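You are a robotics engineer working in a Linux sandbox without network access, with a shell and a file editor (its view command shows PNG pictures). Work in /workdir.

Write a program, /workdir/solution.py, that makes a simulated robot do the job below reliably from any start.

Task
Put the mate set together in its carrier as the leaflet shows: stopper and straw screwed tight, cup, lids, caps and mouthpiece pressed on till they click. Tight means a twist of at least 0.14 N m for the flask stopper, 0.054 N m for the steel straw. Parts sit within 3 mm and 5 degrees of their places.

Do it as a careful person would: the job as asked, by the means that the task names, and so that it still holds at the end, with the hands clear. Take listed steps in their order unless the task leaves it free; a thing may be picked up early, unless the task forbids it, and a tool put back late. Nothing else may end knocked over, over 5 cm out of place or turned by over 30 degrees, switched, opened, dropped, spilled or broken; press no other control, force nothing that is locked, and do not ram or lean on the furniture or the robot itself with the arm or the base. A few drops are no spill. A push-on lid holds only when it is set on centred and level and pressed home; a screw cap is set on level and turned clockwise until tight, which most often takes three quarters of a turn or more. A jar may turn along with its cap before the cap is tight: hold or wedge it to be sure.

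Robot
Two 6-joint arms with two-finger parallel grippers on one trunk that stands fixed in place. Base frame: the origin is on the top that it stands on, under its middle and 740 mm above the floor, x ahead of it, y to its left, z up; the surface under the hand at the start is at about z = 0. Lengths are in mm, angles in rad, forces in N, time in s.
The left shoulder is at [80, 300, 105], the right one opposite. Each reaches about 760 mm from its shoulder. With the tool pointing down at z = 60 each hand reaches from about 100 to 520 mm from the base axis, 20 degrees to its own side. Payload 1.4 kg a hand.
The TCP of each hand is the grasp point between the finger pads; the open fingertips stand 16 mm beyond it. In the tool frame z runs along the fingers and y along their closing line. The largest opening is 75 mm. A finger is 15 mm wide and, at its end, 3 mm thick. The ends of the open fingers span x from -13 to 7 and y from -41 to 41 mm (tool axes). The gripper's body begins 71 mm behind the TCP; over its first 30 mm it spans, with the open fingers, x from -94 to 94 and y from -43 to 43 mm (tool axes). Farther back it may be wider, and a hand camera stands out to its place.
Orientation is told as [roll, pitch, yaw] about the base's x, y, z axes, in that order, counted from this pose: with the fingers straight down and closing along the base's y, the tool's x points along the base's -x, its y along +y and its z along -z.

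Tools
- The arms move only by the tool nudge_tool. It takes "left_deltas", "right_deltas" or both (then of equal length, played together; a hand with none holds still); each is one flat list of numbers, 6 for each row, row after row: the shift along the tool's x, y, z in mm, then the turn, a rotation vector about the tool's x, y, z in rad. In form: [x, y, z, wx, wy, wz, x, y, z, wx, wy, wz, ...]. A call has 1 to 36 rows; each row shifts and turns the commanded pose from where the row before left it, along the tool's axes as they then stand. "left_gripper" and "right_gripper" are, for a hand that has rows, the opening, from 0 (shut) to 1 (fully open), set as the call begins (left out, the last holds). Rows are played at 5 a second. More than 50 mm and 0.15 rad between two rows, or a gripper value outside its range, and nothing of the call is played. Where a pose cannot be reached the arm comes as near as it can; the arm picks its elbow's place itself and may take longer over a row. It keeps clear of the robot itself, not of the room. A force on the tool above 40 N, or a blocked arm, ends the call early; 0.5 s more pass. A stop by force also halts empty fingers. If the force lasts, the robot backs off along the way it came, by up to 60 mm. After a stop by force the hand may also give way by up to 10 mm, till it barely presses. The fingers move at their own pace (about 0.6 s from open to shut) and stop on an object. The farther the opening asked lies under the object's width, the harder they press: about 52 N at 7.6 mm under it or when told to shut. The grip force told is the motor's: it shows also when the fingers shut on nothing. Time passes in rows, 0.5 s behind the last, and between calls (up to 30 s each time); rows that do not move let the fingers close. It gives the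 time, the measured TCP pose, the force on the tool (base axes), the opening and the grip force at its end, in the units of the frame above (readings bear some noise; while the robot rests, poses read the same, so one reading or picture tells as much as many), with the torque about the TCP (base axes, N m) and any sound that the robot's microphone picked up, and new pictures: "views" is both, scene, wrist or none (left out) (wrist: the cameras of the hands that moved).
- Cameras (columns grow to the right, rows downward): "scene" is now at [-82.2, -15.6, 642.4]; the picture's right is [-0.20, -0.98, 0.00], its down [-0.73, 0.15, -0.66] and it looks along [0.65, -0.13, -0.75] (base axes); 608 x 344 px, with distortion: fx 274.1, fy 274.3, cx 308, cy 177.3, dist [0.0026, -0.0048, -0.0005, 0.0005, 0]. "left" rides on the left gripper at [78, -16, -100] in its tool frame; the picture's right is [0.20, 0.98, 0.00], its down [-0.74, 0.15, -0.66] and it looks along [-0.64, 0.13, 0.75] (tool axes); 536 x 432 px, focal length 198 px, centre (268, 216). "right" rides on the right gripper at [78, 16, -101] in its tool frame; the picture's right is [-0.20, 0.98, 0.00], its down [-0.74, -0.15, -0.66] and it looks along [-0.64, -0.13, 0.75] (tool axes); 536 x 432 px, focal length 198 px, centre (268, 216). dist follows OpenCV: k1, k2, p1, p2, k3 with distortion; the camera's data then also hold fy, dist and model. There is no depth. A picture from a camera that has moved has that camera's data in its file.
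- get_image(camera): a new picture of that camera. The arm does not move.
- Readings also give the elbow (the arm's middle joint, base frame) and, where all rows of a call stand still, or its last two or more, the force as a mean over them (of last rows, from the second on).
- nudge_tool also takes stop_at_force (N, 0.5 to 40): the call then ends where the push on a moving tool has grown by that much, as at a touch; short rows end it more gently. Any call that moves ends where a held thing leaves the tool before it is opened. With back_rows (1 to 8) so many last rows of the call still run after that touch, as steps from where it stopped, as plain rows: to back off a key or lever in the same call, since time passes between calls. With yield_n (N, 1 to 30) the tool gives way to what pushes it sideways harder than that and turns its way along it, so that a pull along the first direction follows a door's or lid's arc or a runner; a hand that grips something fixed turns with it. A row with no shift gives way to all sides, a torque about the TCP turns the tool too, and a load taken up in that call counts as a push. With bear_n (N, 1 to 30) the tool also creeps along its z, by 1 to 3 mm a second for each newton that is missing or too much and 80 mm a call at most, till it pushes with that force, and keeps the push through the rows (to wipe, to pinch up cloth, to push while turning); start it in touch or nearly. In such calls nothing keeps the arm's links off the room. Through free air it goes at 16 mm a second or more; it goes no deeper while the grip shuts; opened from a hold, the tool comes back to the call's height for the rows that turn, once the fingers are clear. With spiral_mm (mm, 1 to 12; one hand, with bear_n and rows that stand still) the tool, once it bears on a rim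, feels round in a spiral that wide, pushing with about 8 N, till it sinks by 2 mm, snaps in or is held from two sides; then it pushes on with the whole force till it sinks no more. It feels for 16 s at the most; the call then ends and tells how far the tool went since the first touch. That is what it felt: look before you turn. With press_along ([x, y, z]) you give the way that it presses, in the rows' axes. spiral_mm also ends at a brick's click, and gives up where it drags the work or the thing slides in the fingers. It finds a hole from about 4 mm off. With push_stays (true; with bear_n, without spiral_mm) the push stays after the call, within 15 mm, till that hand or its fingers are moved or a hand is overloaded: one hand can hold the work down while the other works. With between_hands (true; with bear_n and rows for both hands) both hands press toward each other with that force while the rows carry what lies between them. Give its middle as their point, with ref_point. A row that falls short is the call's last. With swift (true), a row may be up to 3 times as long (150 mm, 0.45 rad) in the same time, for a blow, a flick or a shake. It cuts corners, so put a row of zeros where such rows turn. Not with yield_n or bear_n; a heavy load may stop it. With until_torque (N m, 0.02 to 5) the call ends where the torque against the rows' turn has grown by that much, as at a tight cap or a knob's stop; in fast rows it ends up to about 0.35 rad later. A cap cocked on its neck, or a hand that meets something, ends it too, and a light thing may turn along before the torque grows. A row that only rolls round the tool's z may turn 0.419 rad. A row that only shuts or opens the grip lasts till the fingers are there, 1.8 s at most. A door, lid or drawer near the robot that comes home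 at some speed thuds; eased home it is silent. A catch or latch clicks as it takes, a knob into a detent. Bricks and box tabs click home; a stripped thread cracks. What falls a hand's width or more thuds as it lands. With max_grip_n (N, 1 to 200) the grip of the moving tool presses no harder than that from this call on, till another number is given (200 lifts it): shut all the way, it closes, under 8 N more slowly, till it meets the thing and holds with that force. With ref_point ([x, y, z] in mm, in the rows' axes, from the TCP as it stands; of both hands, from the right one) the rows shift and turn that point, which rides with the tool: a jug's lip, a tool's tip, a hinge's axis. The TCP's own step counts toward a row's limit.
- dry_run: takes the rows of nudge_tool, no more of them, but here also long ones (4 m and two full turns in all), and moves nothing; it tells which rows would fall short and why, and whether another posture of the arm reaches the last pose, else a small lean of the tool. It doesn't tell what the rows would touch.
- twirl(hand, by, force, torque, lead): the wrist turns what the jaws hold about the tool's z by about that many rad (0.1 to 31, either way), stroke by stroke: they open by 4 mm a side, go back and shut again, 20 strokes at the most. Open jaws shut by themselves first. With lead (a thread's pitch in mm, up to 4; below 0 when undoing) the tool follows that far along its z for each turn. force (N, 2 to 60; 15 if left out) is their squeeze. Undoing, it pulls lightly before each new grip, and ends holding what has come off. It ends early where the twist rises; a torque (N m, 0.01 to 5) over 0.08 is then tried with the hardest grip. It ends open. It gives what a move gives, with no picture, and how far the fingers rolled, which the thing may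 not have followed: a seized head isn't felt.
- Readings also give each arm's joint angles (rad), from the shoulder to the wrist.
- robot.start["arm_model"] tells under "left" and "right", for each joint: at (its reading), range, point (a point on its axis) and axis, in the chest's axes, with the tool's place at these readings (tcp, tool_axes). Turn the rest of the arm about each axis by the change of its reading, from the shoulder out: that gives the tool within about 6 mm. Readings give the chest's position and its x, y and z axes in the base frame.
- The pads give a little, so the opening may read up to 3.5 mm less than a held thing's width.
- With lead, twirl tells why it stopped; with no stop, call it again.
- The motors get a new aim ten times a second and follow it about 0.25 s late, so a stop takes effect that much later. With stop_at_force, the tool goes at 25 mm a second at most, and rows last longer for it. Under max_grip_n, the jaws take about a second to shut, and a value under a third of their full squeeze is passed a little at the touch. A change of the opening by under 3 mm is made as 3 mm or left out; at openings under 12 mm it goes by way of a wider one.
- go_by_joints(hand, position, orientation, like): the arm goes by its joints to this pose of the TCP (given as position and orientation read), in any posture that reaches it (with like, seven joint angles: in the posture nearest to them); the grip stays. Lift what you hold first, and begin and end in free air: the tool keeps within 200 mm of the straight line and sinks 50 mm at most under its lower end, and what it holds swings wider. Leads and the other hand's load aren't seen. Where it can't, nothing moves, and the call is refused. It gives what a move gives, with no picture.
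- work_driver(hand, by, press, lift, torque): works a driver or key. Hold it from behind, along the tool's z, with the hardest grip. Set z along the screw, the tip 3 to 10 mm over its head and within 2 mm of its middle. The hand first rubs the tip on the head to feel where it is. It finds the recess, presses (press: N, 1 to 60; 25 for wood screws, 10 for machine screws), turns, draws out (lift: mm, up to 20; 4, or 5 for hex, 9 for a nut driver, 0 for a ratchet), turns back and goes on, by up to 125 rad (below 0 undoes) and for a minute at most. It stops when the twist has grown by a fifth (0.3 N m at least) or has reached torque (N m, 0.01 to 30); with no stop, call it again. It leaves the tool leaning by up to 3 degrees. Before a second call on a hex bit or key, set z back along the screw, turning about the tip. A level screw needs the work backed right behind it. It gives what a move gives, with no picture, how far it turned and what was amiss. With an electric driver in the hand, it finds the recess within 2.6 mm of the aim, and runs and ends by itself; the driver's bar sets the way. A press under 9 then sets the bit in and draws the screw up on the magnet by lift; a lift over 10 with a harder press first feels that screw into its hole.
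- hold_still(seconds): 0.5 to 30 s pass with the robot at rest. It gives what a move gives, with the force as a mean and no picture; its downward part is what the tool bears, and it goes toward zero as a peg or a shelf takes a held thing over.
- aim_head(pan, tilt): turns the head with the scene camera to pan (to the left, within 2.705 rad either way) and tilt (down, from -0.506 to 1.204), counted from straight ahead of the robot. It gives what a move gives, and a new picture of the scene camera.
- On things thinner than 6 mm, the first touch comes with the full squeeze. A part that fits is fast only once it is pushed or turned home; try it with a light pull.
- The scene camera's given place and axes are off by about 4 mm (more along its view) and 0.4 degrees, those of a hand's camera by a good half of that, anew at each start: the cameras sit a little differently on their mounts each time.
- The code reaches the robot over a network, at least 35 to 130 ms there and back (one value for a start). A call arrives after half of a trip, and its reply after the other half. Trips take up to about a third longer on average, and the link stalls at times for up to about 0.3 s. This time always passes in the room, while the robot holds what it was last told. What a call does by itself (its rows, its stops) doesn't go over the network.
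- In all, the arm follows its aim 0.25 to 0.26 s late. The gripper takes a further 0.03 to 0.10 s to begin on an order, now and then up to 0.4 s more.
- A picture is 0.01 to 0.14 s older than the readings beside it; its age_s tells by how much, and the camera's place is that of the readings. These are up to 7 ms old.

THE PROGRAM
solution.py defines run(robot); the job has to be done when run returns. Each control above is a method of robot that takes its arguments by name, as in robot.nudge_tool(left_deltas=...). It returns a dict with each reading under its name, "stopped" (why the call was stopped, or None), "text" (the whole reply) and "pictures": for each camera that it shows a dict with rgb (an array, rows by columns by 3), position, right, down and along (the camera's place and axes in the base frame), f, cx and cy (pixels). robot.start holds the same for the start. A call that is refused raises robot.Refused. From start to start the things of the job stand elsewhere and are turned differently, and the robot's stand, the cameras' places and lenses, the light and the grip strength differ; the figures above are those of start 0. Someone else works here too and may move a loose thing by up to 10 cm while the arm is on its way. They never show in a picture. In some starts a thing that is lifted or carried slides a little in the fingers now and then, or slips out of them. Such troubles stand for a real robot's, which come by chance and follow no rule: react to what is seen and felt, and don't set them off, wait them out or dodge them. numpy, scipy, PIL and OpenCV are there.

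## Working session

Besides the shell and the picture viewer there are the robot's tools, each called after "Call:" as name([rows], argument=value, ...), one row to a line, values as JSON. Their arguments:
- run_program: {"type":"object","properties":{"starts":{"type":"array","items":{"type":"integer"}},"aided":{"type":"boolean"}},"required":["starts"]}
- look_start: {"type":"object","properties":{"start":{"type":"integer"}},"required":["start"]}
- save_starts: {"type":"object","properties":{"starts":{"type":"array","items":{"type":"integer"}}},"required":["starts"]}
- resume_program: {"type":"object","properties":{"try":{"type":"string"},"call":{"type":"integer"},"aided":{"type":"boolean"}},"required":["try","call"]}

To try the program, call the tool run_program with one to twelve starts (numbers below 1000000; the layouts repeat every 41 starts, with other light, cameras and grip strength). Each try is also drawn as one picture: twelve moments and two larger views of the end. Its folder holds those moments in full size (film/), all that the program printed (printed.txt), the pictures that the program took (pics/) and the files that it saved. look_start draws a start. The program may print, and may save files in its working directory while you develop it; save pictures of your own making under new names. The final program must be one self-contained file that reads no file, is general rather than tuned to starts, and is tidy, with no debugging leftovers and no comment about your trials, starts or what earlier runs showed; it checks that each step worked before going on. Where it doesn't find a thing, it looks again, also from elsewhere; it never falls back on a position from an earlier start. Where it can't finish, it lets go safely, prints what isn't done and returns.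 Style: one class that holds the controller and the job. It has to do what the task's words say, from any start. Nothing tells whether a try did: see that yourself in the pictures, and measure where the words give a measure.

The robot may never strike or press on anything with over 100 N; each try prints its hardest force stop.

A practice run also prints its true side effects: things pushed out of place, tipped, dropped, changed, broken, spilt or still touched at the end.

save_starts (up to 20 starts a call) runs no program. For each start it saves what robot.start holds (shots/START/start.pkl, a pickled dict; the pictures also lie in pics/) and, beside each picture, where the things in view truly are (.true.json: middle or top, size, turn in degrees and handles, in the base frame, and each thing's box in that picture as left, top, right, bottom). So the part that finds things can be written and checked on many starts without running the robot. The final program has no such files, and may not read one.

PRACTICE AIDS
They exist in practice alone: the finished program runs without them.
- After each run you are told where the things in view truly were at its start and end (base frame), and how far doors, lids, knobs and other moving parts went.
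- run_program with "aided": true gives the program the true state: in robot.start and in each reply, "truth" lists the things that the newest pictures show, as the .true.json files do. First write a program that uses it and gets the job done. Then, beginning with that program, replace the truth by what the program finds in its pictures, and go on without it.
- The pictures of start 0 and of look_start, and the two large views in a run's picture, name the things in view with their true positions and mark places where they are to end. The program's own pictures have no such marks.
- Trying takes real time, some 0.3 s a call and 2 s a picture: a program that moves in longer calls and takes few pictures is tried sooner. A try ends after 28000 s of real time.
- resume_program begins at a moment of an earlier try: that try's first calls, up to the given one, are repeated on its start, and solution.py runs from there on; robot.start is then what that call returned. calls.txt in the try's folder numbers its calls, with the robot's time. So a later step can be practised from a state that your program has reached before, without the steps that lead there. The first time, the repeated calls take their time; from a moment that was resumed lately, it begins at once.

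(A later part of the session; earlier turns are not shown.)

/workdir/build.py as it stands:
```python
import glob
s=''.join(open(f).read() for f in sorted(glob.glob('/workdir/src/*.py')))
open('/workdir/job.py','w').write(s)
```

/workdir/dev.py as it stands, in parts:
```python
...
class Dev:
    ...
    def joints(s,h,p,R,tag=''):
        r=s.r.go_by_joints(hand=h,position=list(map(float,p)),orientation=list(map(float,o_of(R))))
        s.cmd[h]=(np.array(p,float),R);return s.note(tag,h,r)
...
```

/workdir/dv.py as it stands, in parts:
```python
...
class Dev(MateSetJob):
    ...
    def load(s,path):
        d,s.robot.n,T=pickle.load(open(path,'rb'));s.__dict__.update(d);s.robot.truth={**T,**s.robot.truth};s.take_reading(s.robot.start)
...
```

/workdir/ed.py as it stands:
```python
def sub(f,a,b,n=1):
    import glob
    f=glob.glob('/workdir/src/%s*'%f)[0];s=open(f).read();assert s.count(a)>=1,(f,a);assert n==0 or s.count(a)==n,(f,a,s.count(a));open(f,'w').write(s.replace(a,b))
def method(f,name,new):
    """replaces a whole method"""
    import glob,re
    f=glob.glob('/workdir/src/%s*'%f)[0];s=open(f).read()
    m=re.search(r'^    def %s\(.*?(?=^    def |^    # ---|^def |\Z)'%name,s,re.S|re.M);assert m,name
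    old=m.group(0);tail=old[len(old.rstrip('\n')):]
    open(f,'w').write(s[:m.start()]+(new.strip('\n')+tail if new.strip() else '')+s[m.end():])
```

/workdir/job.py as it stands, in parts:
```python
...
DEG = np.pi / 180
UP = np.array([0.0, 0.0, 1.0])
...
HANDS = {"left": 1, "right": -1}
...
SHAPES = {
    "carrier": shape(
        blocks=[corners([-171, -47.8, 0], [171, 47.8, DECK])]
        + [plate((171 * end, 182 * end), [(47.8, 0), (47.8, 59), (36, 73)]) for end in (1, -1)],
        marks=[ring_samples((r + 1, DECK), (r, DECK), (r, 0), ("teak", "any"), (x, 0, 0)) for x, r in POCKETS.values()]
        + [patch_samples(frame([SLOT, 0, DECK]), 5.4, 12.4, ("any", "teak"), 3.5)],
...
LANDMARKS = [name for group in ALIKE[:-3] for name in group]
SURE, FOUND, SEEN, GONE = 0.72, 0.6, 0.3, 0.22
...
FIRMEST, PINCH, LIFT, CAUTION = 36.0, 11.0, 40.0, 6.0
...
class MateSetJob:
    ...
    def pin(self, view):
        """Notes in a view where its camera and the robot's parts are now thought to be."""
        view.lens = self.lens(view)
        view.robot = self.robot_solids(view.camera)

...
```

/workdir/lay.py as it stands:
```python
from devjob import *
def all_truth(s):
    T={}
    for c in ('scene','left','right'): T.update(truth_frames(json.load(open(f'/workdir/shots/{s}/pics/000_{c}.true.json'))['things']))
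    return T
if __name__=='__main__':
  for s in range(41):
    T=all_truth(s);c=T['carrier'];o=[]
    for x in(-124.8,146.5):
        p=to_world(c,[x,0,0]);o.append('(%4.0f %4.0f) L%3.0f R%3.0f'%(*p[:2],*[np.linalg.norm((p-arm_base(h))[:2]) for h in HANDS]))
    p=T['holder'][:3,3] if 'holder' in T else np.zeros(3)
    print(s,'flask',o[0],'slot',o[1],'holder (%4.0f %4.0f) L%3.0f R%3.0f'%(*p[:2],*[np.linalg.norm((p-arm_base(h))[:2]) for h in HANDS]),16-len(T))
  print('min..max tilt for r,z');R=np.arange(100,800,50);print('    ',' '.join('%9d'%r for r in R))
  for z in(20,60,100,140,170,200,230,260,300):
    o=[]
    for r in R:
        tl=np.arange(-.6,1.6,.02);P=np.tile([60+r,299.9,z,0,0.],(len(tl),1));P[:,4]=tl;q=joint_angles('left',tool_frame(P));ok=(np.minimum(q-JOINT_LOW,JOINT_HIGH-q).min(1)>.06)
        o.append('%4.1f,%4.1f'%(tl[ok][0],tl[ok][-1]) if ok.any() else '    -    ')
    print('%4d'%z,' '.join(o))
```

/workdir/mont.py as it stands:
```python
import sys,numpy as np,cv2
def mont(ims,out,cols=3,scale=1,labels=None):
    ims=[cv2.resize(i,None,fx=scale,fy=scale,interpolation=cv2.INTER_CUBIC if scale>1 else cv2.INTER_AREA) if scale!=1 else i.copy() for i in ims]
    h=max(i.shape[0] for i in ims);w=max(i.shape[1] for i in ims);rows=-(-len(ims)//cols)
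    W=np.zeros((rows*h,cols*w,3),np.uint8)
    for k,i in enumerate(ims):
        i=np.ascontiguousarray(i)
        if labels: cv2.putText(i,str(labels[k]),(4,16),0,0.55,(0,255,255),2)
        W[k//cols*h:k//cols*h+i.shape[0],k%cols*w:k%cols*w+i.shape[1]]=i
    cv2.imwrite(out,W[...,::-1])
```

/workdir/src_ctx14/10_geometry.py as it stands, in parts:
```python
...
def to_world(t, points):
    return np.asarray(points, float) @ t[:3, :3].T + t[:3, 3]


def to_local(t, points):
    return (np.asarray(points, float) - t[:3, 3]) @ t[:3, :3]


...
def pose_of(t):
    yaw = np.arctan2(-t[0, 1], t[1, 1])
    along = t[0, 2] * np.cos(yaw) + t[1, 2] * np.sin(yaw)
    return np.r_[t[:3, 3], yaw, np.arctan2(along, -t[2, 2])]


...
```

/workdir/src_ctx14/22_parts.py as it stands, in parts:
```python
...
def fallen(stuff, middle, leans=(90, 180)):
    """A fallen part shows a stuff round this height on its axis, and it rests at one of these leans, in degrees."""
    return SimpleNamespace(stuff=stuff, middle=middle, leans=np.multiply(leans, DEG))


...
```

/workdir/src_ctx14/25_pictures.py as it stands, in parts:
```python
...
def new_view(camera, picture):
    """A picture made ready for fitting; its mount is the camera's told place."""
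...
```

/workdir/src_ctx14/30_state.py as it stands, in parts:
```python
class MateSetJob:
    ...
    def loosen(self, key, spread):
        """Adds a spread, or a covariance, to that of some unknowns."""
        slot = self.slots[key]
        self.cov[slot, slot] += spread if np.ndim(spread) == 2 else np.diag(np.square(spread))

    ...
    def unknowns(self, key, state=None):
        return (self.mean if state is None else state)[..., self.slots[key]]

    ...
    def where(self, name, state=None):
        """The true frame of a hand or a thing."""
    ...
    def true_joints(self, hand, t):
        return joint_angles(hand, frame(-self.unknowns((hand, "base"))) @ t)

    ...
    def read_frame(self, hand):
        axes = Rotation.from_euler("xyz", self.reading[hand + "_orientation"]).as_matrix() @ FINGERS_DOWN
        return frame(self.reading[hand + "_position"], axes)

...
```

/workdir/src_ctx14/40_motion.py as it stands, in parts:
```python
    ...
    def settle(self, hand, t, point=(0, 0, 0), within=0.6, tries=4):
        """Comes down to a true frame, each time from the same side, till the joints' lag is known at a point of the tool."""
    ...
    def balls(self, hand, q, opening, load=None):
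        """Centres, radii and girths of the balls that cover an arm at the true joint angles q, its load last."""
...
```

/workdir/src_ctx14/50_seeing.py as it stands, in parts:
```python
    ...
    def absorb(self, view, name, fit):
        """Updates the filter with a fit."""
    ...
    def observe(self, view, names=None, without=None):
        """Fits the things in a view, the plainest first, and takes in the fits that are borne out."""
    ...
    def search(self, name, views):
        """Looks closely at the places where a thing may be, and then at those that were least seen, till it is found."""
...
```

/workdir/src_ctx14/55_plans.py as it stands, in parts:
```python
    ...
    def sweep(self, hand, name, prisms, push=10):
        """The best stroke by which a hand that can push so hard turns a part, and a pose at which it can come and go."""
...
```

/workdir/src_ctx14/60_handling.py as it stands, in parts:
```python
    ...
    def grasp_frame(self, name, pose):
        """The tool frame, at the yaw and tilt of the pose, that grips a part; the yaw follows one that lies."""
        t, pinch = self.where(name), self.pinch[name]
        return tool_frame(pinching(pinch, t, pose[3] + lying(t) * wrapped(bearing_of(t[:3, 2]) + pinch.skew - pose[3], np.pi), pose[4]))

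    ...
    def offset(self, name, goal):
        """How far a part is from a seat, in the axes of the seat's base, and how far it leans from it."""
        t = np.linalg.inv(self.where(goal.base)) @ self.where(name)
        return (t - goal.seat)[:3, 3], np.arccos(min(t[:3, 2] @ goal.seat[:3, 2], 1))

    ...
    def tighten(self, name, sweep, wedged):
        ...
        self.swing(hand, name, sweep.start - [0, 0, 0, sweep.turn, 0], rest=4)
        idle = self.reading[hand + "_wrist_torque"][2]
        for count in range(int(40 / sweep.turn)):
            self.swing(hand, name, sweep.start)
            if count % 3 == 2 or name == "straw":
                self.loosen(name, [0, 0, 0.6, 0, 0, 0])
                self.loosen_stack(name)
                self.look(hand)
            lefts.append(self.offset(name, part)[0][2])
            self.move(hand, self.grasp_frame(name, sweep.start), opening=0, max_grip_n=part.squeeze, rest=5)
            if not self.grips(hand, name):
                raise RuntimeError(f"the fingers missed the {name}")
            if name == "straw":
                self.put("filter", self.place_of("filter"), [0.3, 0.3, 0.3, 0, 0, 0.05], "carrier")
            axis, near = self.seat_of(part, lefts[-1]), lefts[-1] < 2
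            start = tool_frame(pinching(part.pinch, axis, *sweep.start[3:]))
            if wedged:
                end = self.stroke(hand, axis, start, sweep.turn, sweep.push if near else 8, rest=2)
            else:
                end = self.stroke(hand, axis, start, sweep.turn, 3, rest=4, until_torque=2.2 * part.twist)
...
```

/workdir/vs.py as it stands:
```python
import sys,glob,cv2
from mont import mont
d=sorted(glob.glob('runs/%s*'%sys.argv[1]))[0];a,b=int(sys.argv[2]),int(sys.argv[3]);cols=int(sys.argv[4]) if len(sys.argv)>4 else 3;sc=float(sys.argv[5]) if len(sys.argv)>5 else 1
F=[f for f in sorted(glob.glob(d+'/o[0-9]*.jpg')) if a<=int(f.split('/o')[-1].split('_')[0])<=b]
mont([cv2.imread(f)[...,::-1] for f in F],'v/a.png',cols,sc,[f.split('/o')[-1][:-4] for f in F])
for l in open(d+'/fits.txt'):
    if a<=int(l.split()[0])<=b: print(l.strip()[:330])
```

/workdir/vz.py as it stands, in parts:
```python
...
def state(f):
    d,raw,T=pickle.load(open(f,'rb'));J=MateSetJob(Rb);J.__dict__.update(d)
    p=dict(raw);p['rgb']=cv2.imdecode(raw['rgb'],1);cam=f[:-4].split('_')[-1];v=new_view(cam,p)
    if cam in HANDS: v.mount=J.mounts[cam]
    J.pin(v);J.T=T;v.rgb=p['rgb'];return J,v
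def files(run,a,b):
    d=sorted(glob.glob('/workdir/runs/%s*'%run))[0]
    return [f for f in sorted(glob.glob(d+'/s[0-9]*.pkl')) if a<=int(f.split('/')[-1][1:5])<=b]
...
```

```bash
cd /workdir && sed -n 1,30p vz.py | cut -c1-200; cat > /tmp/t.py <<'E'
import sys;sys.path.insert(0,'/workdir')
from vz import *
import inspect
print(inspect.signature(state))
E
python /tmp/t.py; ls runs/035_start65/pics | grep -E "^40[5-9]" ; grep -n "" runs/035_start65/calls.txt | sed -n 404,407p
```

```text
"""vz.py RUN a b name [cols] [half]: crops round a thing, with the state's outline before the fit, and the truth"""
import sys,glob
from dv import *
from mont import mont
class Rb: start=pickle.load(open('/workdir/shots/0/start.pkl','rb'));Refused=Exception
def state(f):
    d,raw,T=pickle.load(open(f,'rb'));J=MateSetJob(Rb);J.__dict__.update(d)
    p=dict(raw);p['rgb']=cv2.imdecode(raw['rgb'],1);cam=f[:-4].split('_')[-1];v=new_view(cam,p)
    if cam in HANDS: v.mount=J.mounts[cam]
    J.pin(v);J.T=T;v.rgb=p['rgb'];return J,v
def files(run,a,b):
    d=sorted(glob.glob('/workdir/runs/%s*'%run))[0]
    return [f for f in sorted(glob.glob(d+'/s[0-9]*.pkl')) if a<=int(f.split('/')[-1][1:5])<=b]
def ck(run,n):
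    J=MateSetJob(Rb);d,_,J.T=pickle.load(open(sorted(glob.glob('/workdir/runs/%s*/ck_%d.pkl'%(run,n)))[0],'rb'));J.__dict__.update(d);J.robot=Rb;return J
if __name__=='__main__':
    name=sys.argv[4];cols=int(sys.argv[5]) if len(sys.argv)>5 else 5;h=int(sys.argv[6]) if len(sys.argv)>6 else 50;ims=[];L=[]
    for f in files(sys.argv[1],int(sys.argv[2]),int(sys.argv[3])):
        J,v=state(f)
        if name not in J.things: continue
        c=to_local(v.lens,to_world(J.where(name),[[0,0,SHAPES[name].height/2]]))
        if not in_picture(v,c)[0]: continue
        c=pixels(v,c)[0];k=150/h;M=np.array([[k,0,150-k*c[0]],[0,k,150-k*c[1]]]);im=cv2.warpAffine(v.rgb,M,(300,300),flags=cv2.INTER_CUBIC)
        F=J.fit(v,name)
        if F:
            for p,a in zip(F.trace.at,F.agreeing): cv2.circle(im,tuple((M@[*p,1]).round().astype(int).tolist()),1,(0,255,0) if a>.5 else (255,0,0),-1)
        if v.camera in HANDS: im=im[::-1,::-1].copy()
        ims.append(im);L.append(f.split('/')[-1][2:-4]+(' %.2f'%F.support if F else '')+(' t%d'%J.T[name]['tilt'] if name in J.T else ''))
    mont(ims,'v/a.png',cols,1,L)
(f)
407_left.json
407_left.png
407_right.json
407_right.png
404:404 949.4 s nudge_tool
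405:405 956.9 s nudge_tool
406:406 957.7 s nudge_tool
407:407 959.6 s aim_head
```

```bash
cd /workdir && cat runs/035_start65/pics/407_left.json | tr -d ' \n' | head -c 600; echo; cat > /tmp/t.py <<'E'
import sys;sys.path.insert(0,'/workdir')
from vz import *
f=[f for f in files('035_start65',406,406) if 'left' in f][0]
for key,sp in (('play',np.full(6,3*DEG)),):
    J,v=state(f)
    print('q',J.joints['left'],'offset',J.unknowns(('left','offset'))/DEG,'sag',J.unknowns(('left','sag'))/DEG)
    s=J.slots['left','offset'];print('sd',np.sqrt(np.diag(J.cov))[s]/DEG)
    J.loosen(('left',key),sp)
    for k in range(2):
        F=J.observe(v);print(' '.join('%s:%d/%.2f/%.1f'%(n,f.count,f.support,f.surprise) for n,f in F.items()))
    print(J.unknowns(('left','play'))/DEG)
    print('mount diff',(np.linalg.inv(J.mounts['left'])@np.linalg.inv(J.read_frame('left'))@new_view('left',dict(pickle.load(open(f,'rb'))[1],rgb=v.rgb)).mount).round(3))
    cen,rad,_=J.balls('left',J.true_joints('left',J.where('left')),75)
    d=np.linalg.norm(cen[:,None]-BODY_BALLS[:,:3],axis=-1)-rad[:,None]-BODY_BALLS[:,3];i,j=np.unravel_index(np.argmin(d[8:]),d[8:].shape);print(d[8:].min(),i+8,cen[i+8],BODY_BALLS[j],len(cen))
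E
python /tmp/t.py
```

```text
{"position":[25.3,148.3,151.4],"right":[0.0298,0.9672,-0.2525],"down":[-0.0266,0.2533,0.9671],"along":[0.9992,-0.0221,0.0332],"f":197.8,"cx":268.0,"cy":216.0,"age_s":0.022}
q [-1.54 -0.98  2.1   1.14 -0.45 -0.41] offset [0.56 0.07 0.54 3.82 0.16 1.66] sag [ 0.    0.28  0.33  0.11 -0.02  0.  ]
sd [0.07 0.06 0.12 0.11 0.05 0.14]
leaflet:87/0.83/1.5 carrier:177/0.79/4.6 flask:115/0.79/1.8 mate cup:85/0.87/1.7 yerba tin:124/0.85/0.3 straw:45/0.90/2.4 sugar tin:81/0.90/0.6 filter:32/0.84/0.7 holder:69/0.53/0.8 steel cup:65/0.52/0.6 stopper:93/0.97/2.8 green lid:106/0.69/0.3 yellow lid:74/0.58/1.3 green cap:40/1.00/0.5 mouthpiece:24/0.43/0.7
leaflet:84/0.74/0.9 carrier:177/0.81/1.1 flask:117/0.80/0.8 mate cup:85/0.87/0.5 yerba tin:125/0.87/0.1 sugar tin:82/0.89/0.5 straw:46/0.94/1.1 filter:33/0.86/0.4 holder:69/0.53/0.6 steel cup:65/0.52/0.4 stopper:93/0.97/1.0 green lid:106/0.70/0.3 yellow lid:73/0.59/0.7 green cap:40/1.00/0.4 mouthpiece:24/0.44/0.6
[-7.98 -0.42  0.12  0.92 -2.97 -2.56]
mount diff [[   0.5     0.19   -0.84   25.74]
 [   0.5     0.74    0.46 -207.82]
 [   0.71   -0.65    0.27 -201.12]
 [   0.      0.      0.      1.  ]]
29.838660520430793 103 [ 38.74 273.28 218.17] [ 70. 300. 125.  50.] 104
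```

```bash
cd /workdir && cat > /tmp/t.py <<'E'
import sys,glob,re,pickle,numpy as np
np.set_printoptions(precision=2,suppress=True,linewidth=200)
tot=0;ext=[]
for d in sorted(glob.glob('runs/0[23]*')):
    try: L=open(d+'/fits.txt').read().splitlines()
    except: continue
    Q={}
    for l in open(d+'/replies.txt'):
        n=int(l.split()[0])
        for h in('left','right'):
            m=re.search(h+r'_joint angles (\[.*?\])',l)
            if m: Q[n,h]=np.array(eval(m.group(1)))[[0,1,3,4,5,6]]
    for l in L:
        n,c=l.split()[:2];F=[(int(a),float(b),float(s)) for a,b,s in re.findall(r':(\d+)/([0-9.]+)/([0-9.]+)',l)]
        big=[f for f in F if f[0]>=50]
        if len(big)>=3 and c!='scene':
            tot+=1;q=Q.get((int(n),c));m=np.median([f[1] for f in big])
            if m<0.45: print(d[5:],n,c,len(big),'%.2f'%m,q)
            elif q is not None and abs(q[0])>1.3: ext.append((d[5:],n,c,m,max(f[2] for f in big[:3]),q))
print(tot,len(ext))
seen=set()
for e in ext:
    k=(e[0],e[2],round(e[5][0],1))
    if k not in seen and e[5][0]*(1 if e[2]=='left' else -1)>0: seen.add(k);print(*e[:3],'%.2f %.1f'%e[3:5],e[5])
E
python /tmp/t.py | head -60
```

```text
023_start0 183 left 5 0.26 [ 0.8   0.98  0.57  1.13  0.46 -1.12]
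023_start3 646 right 4 0.36 [ 1.41 -0.4   1.82  0.67  2.02  0.14]
023_start3 657 right 3 0.18 [ 1.34 -0.49  1.89  0.57  1.92  0.05]
024_start6 13 left 3 0.29 [ 0.24 -0.11  1.48  1.18  1.87  0.48]
025_start2 249 right 7 0.43 [-1.3   0.16  1.71  1.37  1.04 -1.74]
025_start2 283 right 5 0.41 [-1.11 -0.08  1.98  1.32  1.15 -1.73]
025_start9 695 right 8 0.22 [ 0.43 -0.73  2.19  1.01  1.2  -0.37]
025_start9 890 right 8 0.21 [ 0.64 -0.66  1.96  1.2   1.68  0.11]
025_start9 895 right 8 0.22 [ 0.64 -0.66  1.96  1.2   1.68  0.11]
025_start9 900 right 7 0.25 [ 0.64 -0.66  1.96  1.2   1.68  0.11]
025_start9 910 right 7 0.30 [ 0.64 -0.66  1.96  1.2   1.68  0.11]
033_start6 14 left 3 0.29 [ 0.24 -0.11  1.48  1.17  1.87  0.49]
035_start65 406 left 11 0.24 [ 1.54 -0.98  2.1   1.14  2.02  0.41]
6363 464
023_start3 197 left 0.74 3.1 [ 1.8  -0.66  2.3   1.09  2.45  1.06]
023_start3 234 left 0.75 2.5 [ 1.44 -0.48  2.35  0.42  1.97  0.36]
023_start3 548 left 0.78 2.5 [ 1.72 -0.75  2.15  1.05  2.33  0.68]
024_start4 236 left 0.76 2.8 [ 1.43 -0.08  1.48  1.48  1.8   0.91]
024_start6 47 left 0.84 2.0 [ 1.41 -0.17  1.8   0.9   1.56  0.02]
024_start7 49 left 0.65 2.1 [ 1.37 -0.73  2.19  1.24  2.37  0.96]
024_start7 54 left 0.69 1.1 [ 1.34 -0.73  2.23  1.17  2.38  0.95]
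024_start7 329 left 0.69 1.8 [ 1.62 -0.47  1.62  1.24  2.06  0.47]
025_start1 44 left 0.69 3.5 [ 1.38 -0.52  2.49  0.47  2.25  0.67]
025_start10 139 left 0.75 2.0 [ 1.33 -0.45  1.97  0.95  1.65  0.13]
025_start10 177 left 0.54 2.7 [ 1.91 -0.58  2.45  0.95  2.1   1.21]
025_start10 188 left 0.80 2.7 [1.36 0.64 0.95 1.13 1.57 0.06]
025_start2 253 right 0.72 5.4 [-1.39 -0.61  2.41  1.14  0.95 -1.19]
025_start2 256 right 0.47 5.2 [-1.49 -0.34  2.27  1.28  0.89 -1.66]
025_start9 774 left 0.84 1.4 [1.31 0.07 1.31 1.15 1.54 0.01]
026_start51 29 right 0.74 2.7 [-1.74 -0.37  2.13  1.38  0.74 -1.55]
028_start12 96 left 0.78 3.1 [1.31 0.02 2.13 0.14 2.01 0.29]
028_start19 200 left 0.76 0.6 [1.32 0.56 1.05 0.51 1.57 0.07]
028_start19 488 left 0.79 2.3 [1.42 0.43 1.2  0.72 1.66 0.19]
028_start19 544 right 0.74 4.7 [-1.35  0.03  1.62  1.38  1.   -1.34]
028_start19 548 left 0.76 2.2 [1.49 0.46 1.13 0.75 1.7  0.23]
028_start19 699 left 0.77 3.6 [ 1.55  0.35  2.09 -0.88  2.19  0.11]
028_start19 923 right 0.78 5.3 [-1.63  0.17  1.47  1.36  0.67 -1.38]
028_start23 94 right 0.74 4.8 [-1.34 -0.33  2.33  1.41  0.69 -1.9 ]
028_start34 176 left 0.79 2.8 [1.3  0.74 0.94 0.34 1.64 0.03]
028_start34 356 left 0.77 2.0 [ 1.44 -0.77  2.3   0.61  2.15  0.35]
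028_start36 128 left 0.66 2.0 [ 1.33  0.11  1.51  0.87  1.58 -0.01]
028_start46 162 left 0.71 4.0 [1.31 0.76 1.02 0.24 1.79 0.07]
028_start46 162 right 0.68 2.3 [-1.49 -0.4   2.    1.44  0.91 -1.48]
028_start46 212 left 0.78 2.4 [ 1.53 -0.61  2.48  0.44  2.23  0.43]
031_start1 261 left 0.74 3.7 [ 1.31 -0.24  2.19  1.08  1.8   1.16]
031_start1 290 left 0.84 2.6 [ 1.4  -0.52  2.31  1.01  2.02  0.94]
033_start0 138 left 0.73 2.1 [ 1.33 -0.52  2.26  0.85  1.77  0.38]
033_start0 142 left 0.77 2.7 [ 1.45 -0.31  2.2   0.68  1.94  0.61]
033_start0 299 right 0.84 0.9 [-1.36 -0.33  2.15  1.06  1.1  -1.1 ]
033_start1 190 left 0.78 4.2 [ 1.41 -0.52  2.57 -0.12  1.8   0.14]
033_start2 184 left 0.79 1.6 [ 1.34  0.06  1.51  1.23  1.48 -0.18]
033_start2 435 left 0.80 1.8 [ 1.62 -0.55  2.34  1.13  2.31  1.29]
033_start4 111 left 0.81 2.8 [1.37 0.27 1.05 1.21 1.68 0.29]
033_start6 106 left 0.77 2.4 [1.35 0.15 1.82 1.03 2.3  1.44]
033_start6 450 left 0.75 2.2 [ 1.33 -0.35  2.33  0.82  2.17  1.09]
034_start24 52 left 0.83 2.4 [ 1.53 -0.51  2.48  0.36  2.34  0.67]
034_start53 121 left 0.81 1.9 [1.31 0.03 2.11 0.12 1.86 0.17]
034_start53 221 left 0.84 2.0 [ 1.47 -0.63  2.55  0.45  2.29  0.5 ]
034_start53 552 left 0.83 1.1 [ 1.36  0.64  1.12  0.11  1.53 -0.05]
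034_start60 137 left 0.77 1.3 [1.33 0.56 1.08 0.51 1.58 0.08]
```

```bash
cd /workdir && cat > /tmp/t.py <<'E'
import sys;sys.path.insert(0,'/workdir')
from vz import *
for run,n,h in (('025_start9',695,'right'),('025_start9',890,'right'),('033_start6',14,'left'),('025_start2',249,'right'),('028_start19',923,'right')):
    fs=[f for f in files(run,n,n) if h in f]
    if not fs: print(run,'none');continue
    try:
        J,v=state(fs[0])
        J.loosen((h,'play'),np.full(6,3*DEG));F=J.observe(v)
        print(run,n,J.joints[h],' '.join('%.2f'%(f.support) for n,f in F.items()),J.unknowns((h,'play'))/DEG)
    except Exception as e: print(run,repr(e))
E
python /tmp/t.py; python vs.py 025_start9 890 890 2 1
```

```text
025_start9 AttributeError("Can't get attribute 'Setback' on <module 'job' from '/workdir/job.py'>")
025_start9 AttributeError("Can't get attribute 'Setback' on <module 'job' from '/workdir/job.py'>")
033_start6 14 [-0.24 -0.11  1.48  1.17 -0.3  -0.49] 0.82 0.79 0.72 0.92 [-1.52 -0.59  1.1  -0.93 -1.13 -0.86]
025_start2 AttributeError("Can't get attribute 'Setback' on <module 'job' from '/workdir/job.py'>")
028_start19 AttributeError("Can't get attribute 'Setback' on <module 'job' from '/workdir/job.py'>")
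890 left carrier:62/0.75/1.1 leaflet:57/0.69/1.7 flask:75/0.70/0.5 yerba tin:83/0.71/0.8 steel cup:61/0.77/0.5 green lid:77/0.89/0.6 mate cup:48/0.59/1.5 sugar tin:56/0.79/1.0 yellow lid:35/0.88/0.4 green cap:21/0.87/0.3 yellow cap:36/0.86/0.6 holder:106/0.73/0.8
890 right leaflet:90/0.56/0.3 carrier:103/0.30/0.5! flask:51/0.18/0.6! steel cup:85/0.20/0.7! yerba tin:86/0.21/1.8! green lid:76/0.20/0.8! mate cup:77/0.33/0.7! sugar tin:48/0.16/0.5! holder:15/0.09/0.6! yellow lid:27/0.20/0.4! straw:67/0.22/1.6! green cap:21/0.37/0.6! filter:10/0.44/0.1! yellow cap:37/0.24/0.1! mouthpiece:47/0
```

View /workdir/v/a.png

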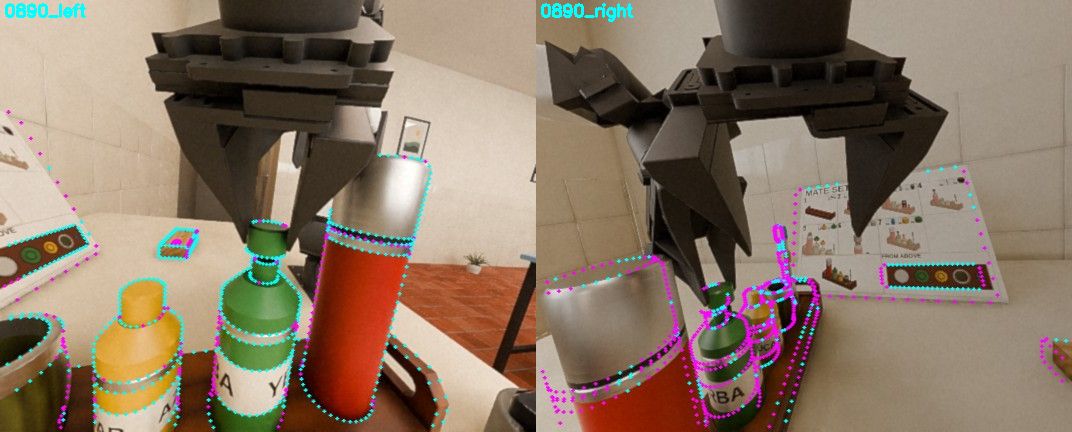

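```bash
cd /workdir && cat > /tmp/t.py <<'E'
import sys;sys.path.insert(0,'/workdir')
from vz import *
for f in files('035_start71',425,600):
    if 'scene' in f: continue
    J,v=state(f)
    if J.things['stopper'].parent!='flask': continue
    a=J.offset('stopper',PARTS['stopper'])[0];fl=J.offset('flask',PARTS['flask'])[0]
    p=to_local(J.where('stopper'),to_world(J.where('left'),PINCH*UP))
    F=J.observe(v)
    print(f[-14:-4],a.round(1),'->',J.offset('stopper',PARTS['stopper'])[0].round(1),'flask',fl.round(1),'pinch',p.round(1),'true z',J.T['stopper']['foot_top_z'],'hand',pose_of(J.where('left')).round(1),'%.2f'%F['stopper'].support if 'stopper' in F else '')
E
python /tmp/t.py; python rp.py 035_start71 445 456 left | cut -c1-150; grep -n -A8 '"stopper":' src/20_shapes.py | head -20;  grep -n -A6 '"flask":' src/20_shapes.py | head -14
```

```text
0427_right [-0.   0.  12.5] -> [-0.2 -0.4  9.9] flask [-0.2 -0.4 -0.2] pinch [-400.1  461.7   81.4] true z [194.0, 225.0] hand [ 47.7 786.4 291.6   1.6   1.1] 0.81
s0431_left [-0.3 -0.4  9.9] -> [-0.2 -0.2  9.6] flask [ 0.3 -0.  -0. ] pinch [-0.5  1.3 59.3] true z [194.0, 225.0] hand [174.8 206.4 264.3  -0.5   0.7] 0.86
s0434_left [-0.2 -0.2  9.6] -> [-0.2 -0.2  9.4] flask [ 0.3  0.  -0.1] pinch [-0.4  0.4 41.5] true z [194.0, 225.0] hand [175.  207.5 245.   -0.5   0.7] 0.81
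s0437_left [-0.2 -0.2  9.4] -> [-0.2 -0.2  9.2] flask [ 0.5 -0.  -0. ] pinch [-1.2 -0.3 28.1] true z [194.0, 225.0] hand [174.1 206.9 231.5  -0.5   0.7] 0.75
0441_right [-0.2 -0.2  9.2] -> [-0.1 -0.1  9.3] flask [ 0.5 -0.1 -0. ] pinch [ 0.1 -0.  22.5] true z [194.0, 225.0] hand [175.2 206.3 225.7  -0.5   0.7] 0.54
s0459_left [-0.2 -0.2  8.5] -> [-0.3 -0.2  8.5] flask [ 0.4  0.  -0.1] pinch [ 1.1 -1.8 20.8] true z [193.0, 224.0] hand [174.1 203.4 223.8  -0.3   0.7] 0.71
s0475_left [-0.3 -0.2  7.4] -> [-0.4 -0.3  7.4] flask [ 0.3 -0.3 -0. ] pinch [ 0.9 -1.9 19.6] true z [192.0, 223.0] hand [173.3 203.6 221.4  -0.3   0.7] 0.71
s0491_left [-0.4 -0.3  6.2] -> [-0.4 -0.3  6.2] flask [ 0.  -0.7  0. ] pinch [ 1.3 -1.1 19.1] true z [191.0, 222.0] hand [172.6 204.4 219.7  -0.3   0.7] 0.72
s0507_left [-0.4 -0.3  5. ] -> [-0.4 -0.2  5.1] flask [-0.1 -1.   0.1] pinch [ 0.9  0.3 18. ] true z [190.0, 221.0] hand [172.6 205.6 217.4  -0.3   0.7] 0.74
s0523_left [-0.4 -0.2  3.9] -> [-0.4 -0.2  3.9] flask [-0.2 -1.3  0.1] pinch [-0.2 -0.6 17.5] true z [188.0, 219.0] hand [171.5 205.3 215.7  -0.3   0.7] 0.75
s0544_left [-0.5 -0.3  3. ] -> [-0.5 -0.3  3.1] flask [-0.1 -1.2  0.2] pinch [-0.9  1.8 55.6] true z [188.0, 219.0] hand [172.6 207.4 254.1  -0.5   0.6] 0.94
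s0547_left [-0.5 -0.3  3.1] -> [-0.4 -0.2  3.1] flask [-0.4 -1.5  0. ] pinch [-0.3  0.5 41.9] true z [188.0, 219.0] hand [174.9 207.1 238.8  -0.5   0.6] 0.89
s0550_left [-0.4 -0.2  3.1] -> [-0.4 -0.2  3.1] flask [-0.6 -1.6 -0.1] pinch [ 0.4  0.5 27.9] true z [188.0, 219.0] hand [174.8 207.  225.4  -0.5   0.6] 0.79
0555_right [-0.4 -0.2  3.1] -> [-0.4 -0.2  3.1] flask [-0.6 -1.6 -0.1] pinch [ 0.2  0.2 23.5] true z [188.0, 219.0] hand [174.2 207.  221.1  -0.5   0.6] 0.53
s0573_left [-0.4 -0.2  2.4] -> [-0.4 -0.2  2.7] flask [-0.6 -1.5 -0.2] pinch [ 0.6  0.  23.4] true z [187.0, 218.0] hand [173.9 205.7 221.   -0.3   0.6] 0.76
s0589_left [-0.4 -0.2  1.5] -> [-0.4 -0.2  1.6] flask [-0.4 -1.5 -0.1] pinch [-0.5 -0.5 23.8] true z [186.0, 217.0] hand [173.5 206.1 220.5  -0.3   0.6] 0.67
445 {max_grip_n: 45, rightG: 0.0, right: 2} p [174.5 203.4 227.6] o [0.012 -0.7 -0.495] F [0.5 -0.8 -0.2] op 52.9 q [0.913 -0.787 0.0 1.958 1.319 1.84
446 {left: 4} p [173.2 200.8 226.0] o [0.011 -0.702 -0.299] F [0.3 1.2 -0.5] op 52.9 q [1.08 -0.728 0.0 1.934 1.403 2.051 0.653]
447 {left: 13} p [178.2 208.7 226.4] o [0.025 -0.708 -1.098] F [-1.0 -1.1 -0.7] op 52.9 q [0.319 -0.752 0.0 1.946 1.384 1.117 -0.634]
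448 {left: 10} p [173.3 201.2 226.6] o [0.0 -0.7 -0.293] F [1.7 1.5 -1.2] op 52.9 q [1.065 -0.731 0.0 1.934 1.396 2.037 0.641]
449 {max_grip_n: 35, leftG: 0.0, left: 6} p [173.1 201.7 226.8] o [0.01 -0.707 -0.295] F [1.5 1.7 1.1] op 37.0 q [1.087 -0.731 0.0 1.934 1.405 2.059 0
450 {until_torque: 0.30800000000000005, left: 13} p [178.1 208.3 225.8] o [0.007 -0.703 -1.091] F [-0.3 1.6 2.3] op 36.7 q [0.312 -0.74 0.0 1.943 1.39
451 {left: 2} p [178.5 208.5 226.0] o [0.007 -0.703 -1.089] F [0.1 0.0 0.3] op 36.7 q [0.307 -0.738 0.0 1.941 1.395 1.103 -0.648]
452 {leftG: 0.712, left: 2} p [178.5 209.4 225.8] o [0.007 -0.704 -1.087] F [-1.3 0.1 -1.5] op 53.7 q [0.3 -0.738 0.0 1.941 1.398 1.1 -0.653]
453 {left: 10} p [173.4 200.8 225.9] o [0.0 -0.698 -0.29] F [1.9 1.3 -1.1] op 53.7 q [1.066 -0.73 0.0 1.936 1.396 2.039 0.646]
454 {max_grip_n: 35, leftG: 0.0, left: 6} p [173.7 201.3 226.6] o [0.008 -0.709 -0.297] F [1.8 1.5 0.0] op 36.7 q [1.082 -0.733 0.0 1.937 1.398 2.058 
455 {until_torque: 0.30800000000000005, left: 13} p [178.7 207.9 225.3] o [0.007 -0.702 -1.089] F [-0.2 -1.8 0.3] op 36.7 q [0.314 -0.74 0.0 1.944 1.3
456 {left: 2} p [179.0 207.7 225.7] o [0.007 -0.704 -1.091] F [-1.4 -2.1 0.0] op 36.7 q [0.311 -0.738 0.0 1.943 1.391 1.103 -0.644]
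152:    "stopper": shape(
153-        [(0, 0, "black"), (15.3, 0, "black"), (15.3, 13, "black"), (18.7, 13, "black"), (18.7, 26.5, "black"), (17.5, 30, "black"),
154-         (7.9, 30, "red"), (7.9, 30.6, "red"), (0, 30.6)], probe=("red", (0, 0, 30), (8, 8), 0)),
155-    "green cap": cap("green", 13.35, 9.7),
156-    "yellow cap": cap("yellow", 11, 7.2),
157-    "steel cup": shape(
158-        socket(23, 45, "black") + [(29, 0, "black"), (29, 3.8, "steel"), (29, 48.2, "steel"), (26, 52.6, "mirror"), (0, 52.6)],
159-        probe=("edge", (0, 0, 51), (27.5, 27.5), 0)),
160-    "filter": shape(
122:POCKETS = {"flask": (-124.8, 30.1), "yerba tin": (-46.4, 28.0), "sugar tin": (24.1, 23.1), "mate cup": (92.6, 25.7)}
123-YAWS = {"leaflet": (-2.1, -1.0)}
124-SHEET = frame([0, -94.5, 1], spin(0, 63.2 * DEG))
125-SHAPES = {
126-    "carrier": shape(
127-        blocks=[corners([-171, -47.8, 0], [171, 47.8, DECK])]
128-        + [plate((171 * end, 182 * end), [(47.8, 0), (47.8, 59), (36, 73)]) for end in (1, -1)],
--
140:    "flask": shape(
141-        [(0, 0, "steel"), (28.8, 0, "steel"), (28.8, 13.9, "red"), (28.8, 149.6, "steel"), (28.8, 155.8, "steel"),
142-         (22.4, 155.8, "steel"), (22.4, 182.8, "steel"), (20.4, 184.7, "steel"), (17, 184.7, "mirror"), (17, 150, "any"), (0, 150)],
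143-        probe=("red", (0, 0, 70), (28, 28), 29)),
144-    "yerba tin": tin("green", 27, 99.5, (44, 76), 24),
145-    "sugar tin": tin("yellow", 22, 77.6, (34.6, 58.5), 19.6),
```

```bash
cd /workdir && cat ed.py && cat > /tmp/t.py <<'E'
import sys;sys.path.insert(0,'/workdir')
from ed import *
method('50','observe','''    def take_fits(self, view, names):
        """Fits things in a view one after the other, and takes in the fits that are borne out."""
        fits = {}
        self.pin(view)
        for name in names:
            fit = fits[name] = self.fit(view, name)
            if fit and fit.good:
                self.absorb(view, name, fit)
                self.pin(view)
                self.missed.discard(name)
                if name in self.fallen and self.things[name].parent:
                    self.fallen.discard(name)
            elif fit and fit.count >= 25 and fit.support < GONE and (view.camera in HANDS or name in LANDMARKS):
                self.missed.add(name)
        return {name: fit for name, fit in fits.items() if fit}

    def observe(self, view, names=None, without=None):
        """Fits the things in a view, the plainest first; where hardly any fits, the arm may be off its estimate instead."""
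        def plainness(name):
            return SHAPES[name].radius * SHAPES[name].height / np.sum((self.where(name) - view.lens)[:3, 3] ** 2)

        def support(fits):
            return np.average([fit.support for fit in fits.values()] + [0.5], weights=[fit.count for fit in fits.values()] + [30])

        names, before = names or sorted(set(self.things) - {without}, key=plainness, reverse=True), (self.mean, self.cov.copy(), set(self.missed))
        fits = self.take_fits(view, names)
        if view.camera in HANDS and len(fits) > 2 and support(fits) < 0.45:
            after, (self.mean, self.cov, self.missed) = (self.mean, self.cov, self.missed), before
            self.loosen((view.camera, "play"), np.full(6, 3 * DEG))
            again = self.take_fits(view, names)
            if support(again) > 0.62:
                return again
            self.mean, self.cov, self.missed = after
            self.pin(view)
        return fits
''')
sub('60','''            lefts.append(self.offset(name, part)[0][2])
''','''            lefts.append(self.offset(name, part)[0][2])
            if abs((self.where(hand) - self.grasp_frame(name, sweep.start))[2, 3]) > 2.5:
                self.settle(hand, self.grasp_frame(name, sweep.start), PINCH * UP, within=1.5, tries=2)
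''')
E
python /tmp/t.py && python build.py && grep -n "self.observe(view\b" src/*.py | cut -c1-160
```

```text
def sub(f,a,b,n=1):
    import glob
    f=glob.glob('/workdir/src/%s*'%f)[0];s=open(f).read();assert s.count(a)>=1,(f,a);assert n==0 or s.count(a)==n,(f,a,s.count(a));open(f,'w').write(s.replace(a,b))
def method(f,name,new):
    """replaces a whole method"""
    import glob,re
    f=glob.glob('/workdir/src/%s*'%f)[0];s=open(f).read()
    m=re.search(r'^    def %s\(.*?(?=^    def |^    # ---|^def |\Z)'%name,s,re.S|re.M);assert m,name
    old=m.group(0);tail=old[len(old.rstrip('\n')):]
    open(f,'w').write(s[:m.start()]+(new.strip('\n')+tail if new.strip() else '')+s[m.end():])
src/50_seeing.py:314:                self.observe(view, found)
src/50_seeing.py:416:            self.observe(view)
src/60_handling.py:8:            for name, fit in self.observe(view).items():
src/60_handling.py:68:            self.observe(view, without=name)
src/60_handling.py:76:                fits = [self.observe(view, [name]).get(name) for view in self.views]
```

```bash
cd /workdir && cat > /tmp/t.py <<'E'
import sys;sys.path.insert(0,'/workdir')
from vz import *
for run,n,h in (('035_start65',406,'left'),('033_start6',14,'left'),('035_start65',418,'left')):
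    f=[f for f in files(run,n,n) if h in f][0]
    J,v=state(f);F=J.observe(v)
    print(run,n,' '.join('%.2f'%(f.support) for n,f in F.items()),J.unknowns((h,'play'))/DEG,J.missed)
E
python /tmp/t.py; python mock.py smoke 2>&1 | cut -c1-120 | tail -2; python mock.py 3 | cut -c1-200
```

```text
035_start65 406 0.84 0.78 0.79 0.86 0.85 0.88 0.90 0.84 0.52 0.52 0.97 0.69 0.57 1.00 0.43 [-7.7  -0.38  0.14  0.8  -2.77 -2.31] set()
033_start6 14 0.56 0.82 0.75 0.93 [-0.12  0.   -0.04 -0.05  0.07  0.02] set()
035_start65 418 0.49 0.55 0.88 0.94 0.54 0.77 0.04 1.00 0.89 [ 0.25 -0.   -0.04  0.36  0.04  0.2 ] {'carrier', 'yellow lid'}
    12 identify flask 1 views [(67, 0, 0), (25, 90, 17), (-1, 90, -71)]  

3 The mate set is put together.
    sti:R5/13 yti:L2/11 ffl:L6/14 ffi:R3/13 mcu:L3/14 sst:R4/13 (r2.0) sst:R6/13 (l1.6h) yli:R4/13 gli:L2/10 scu:L6/8 mmo:R4/13 yca:R2/14 gca:R4/13 256 2529 calls 8s
```

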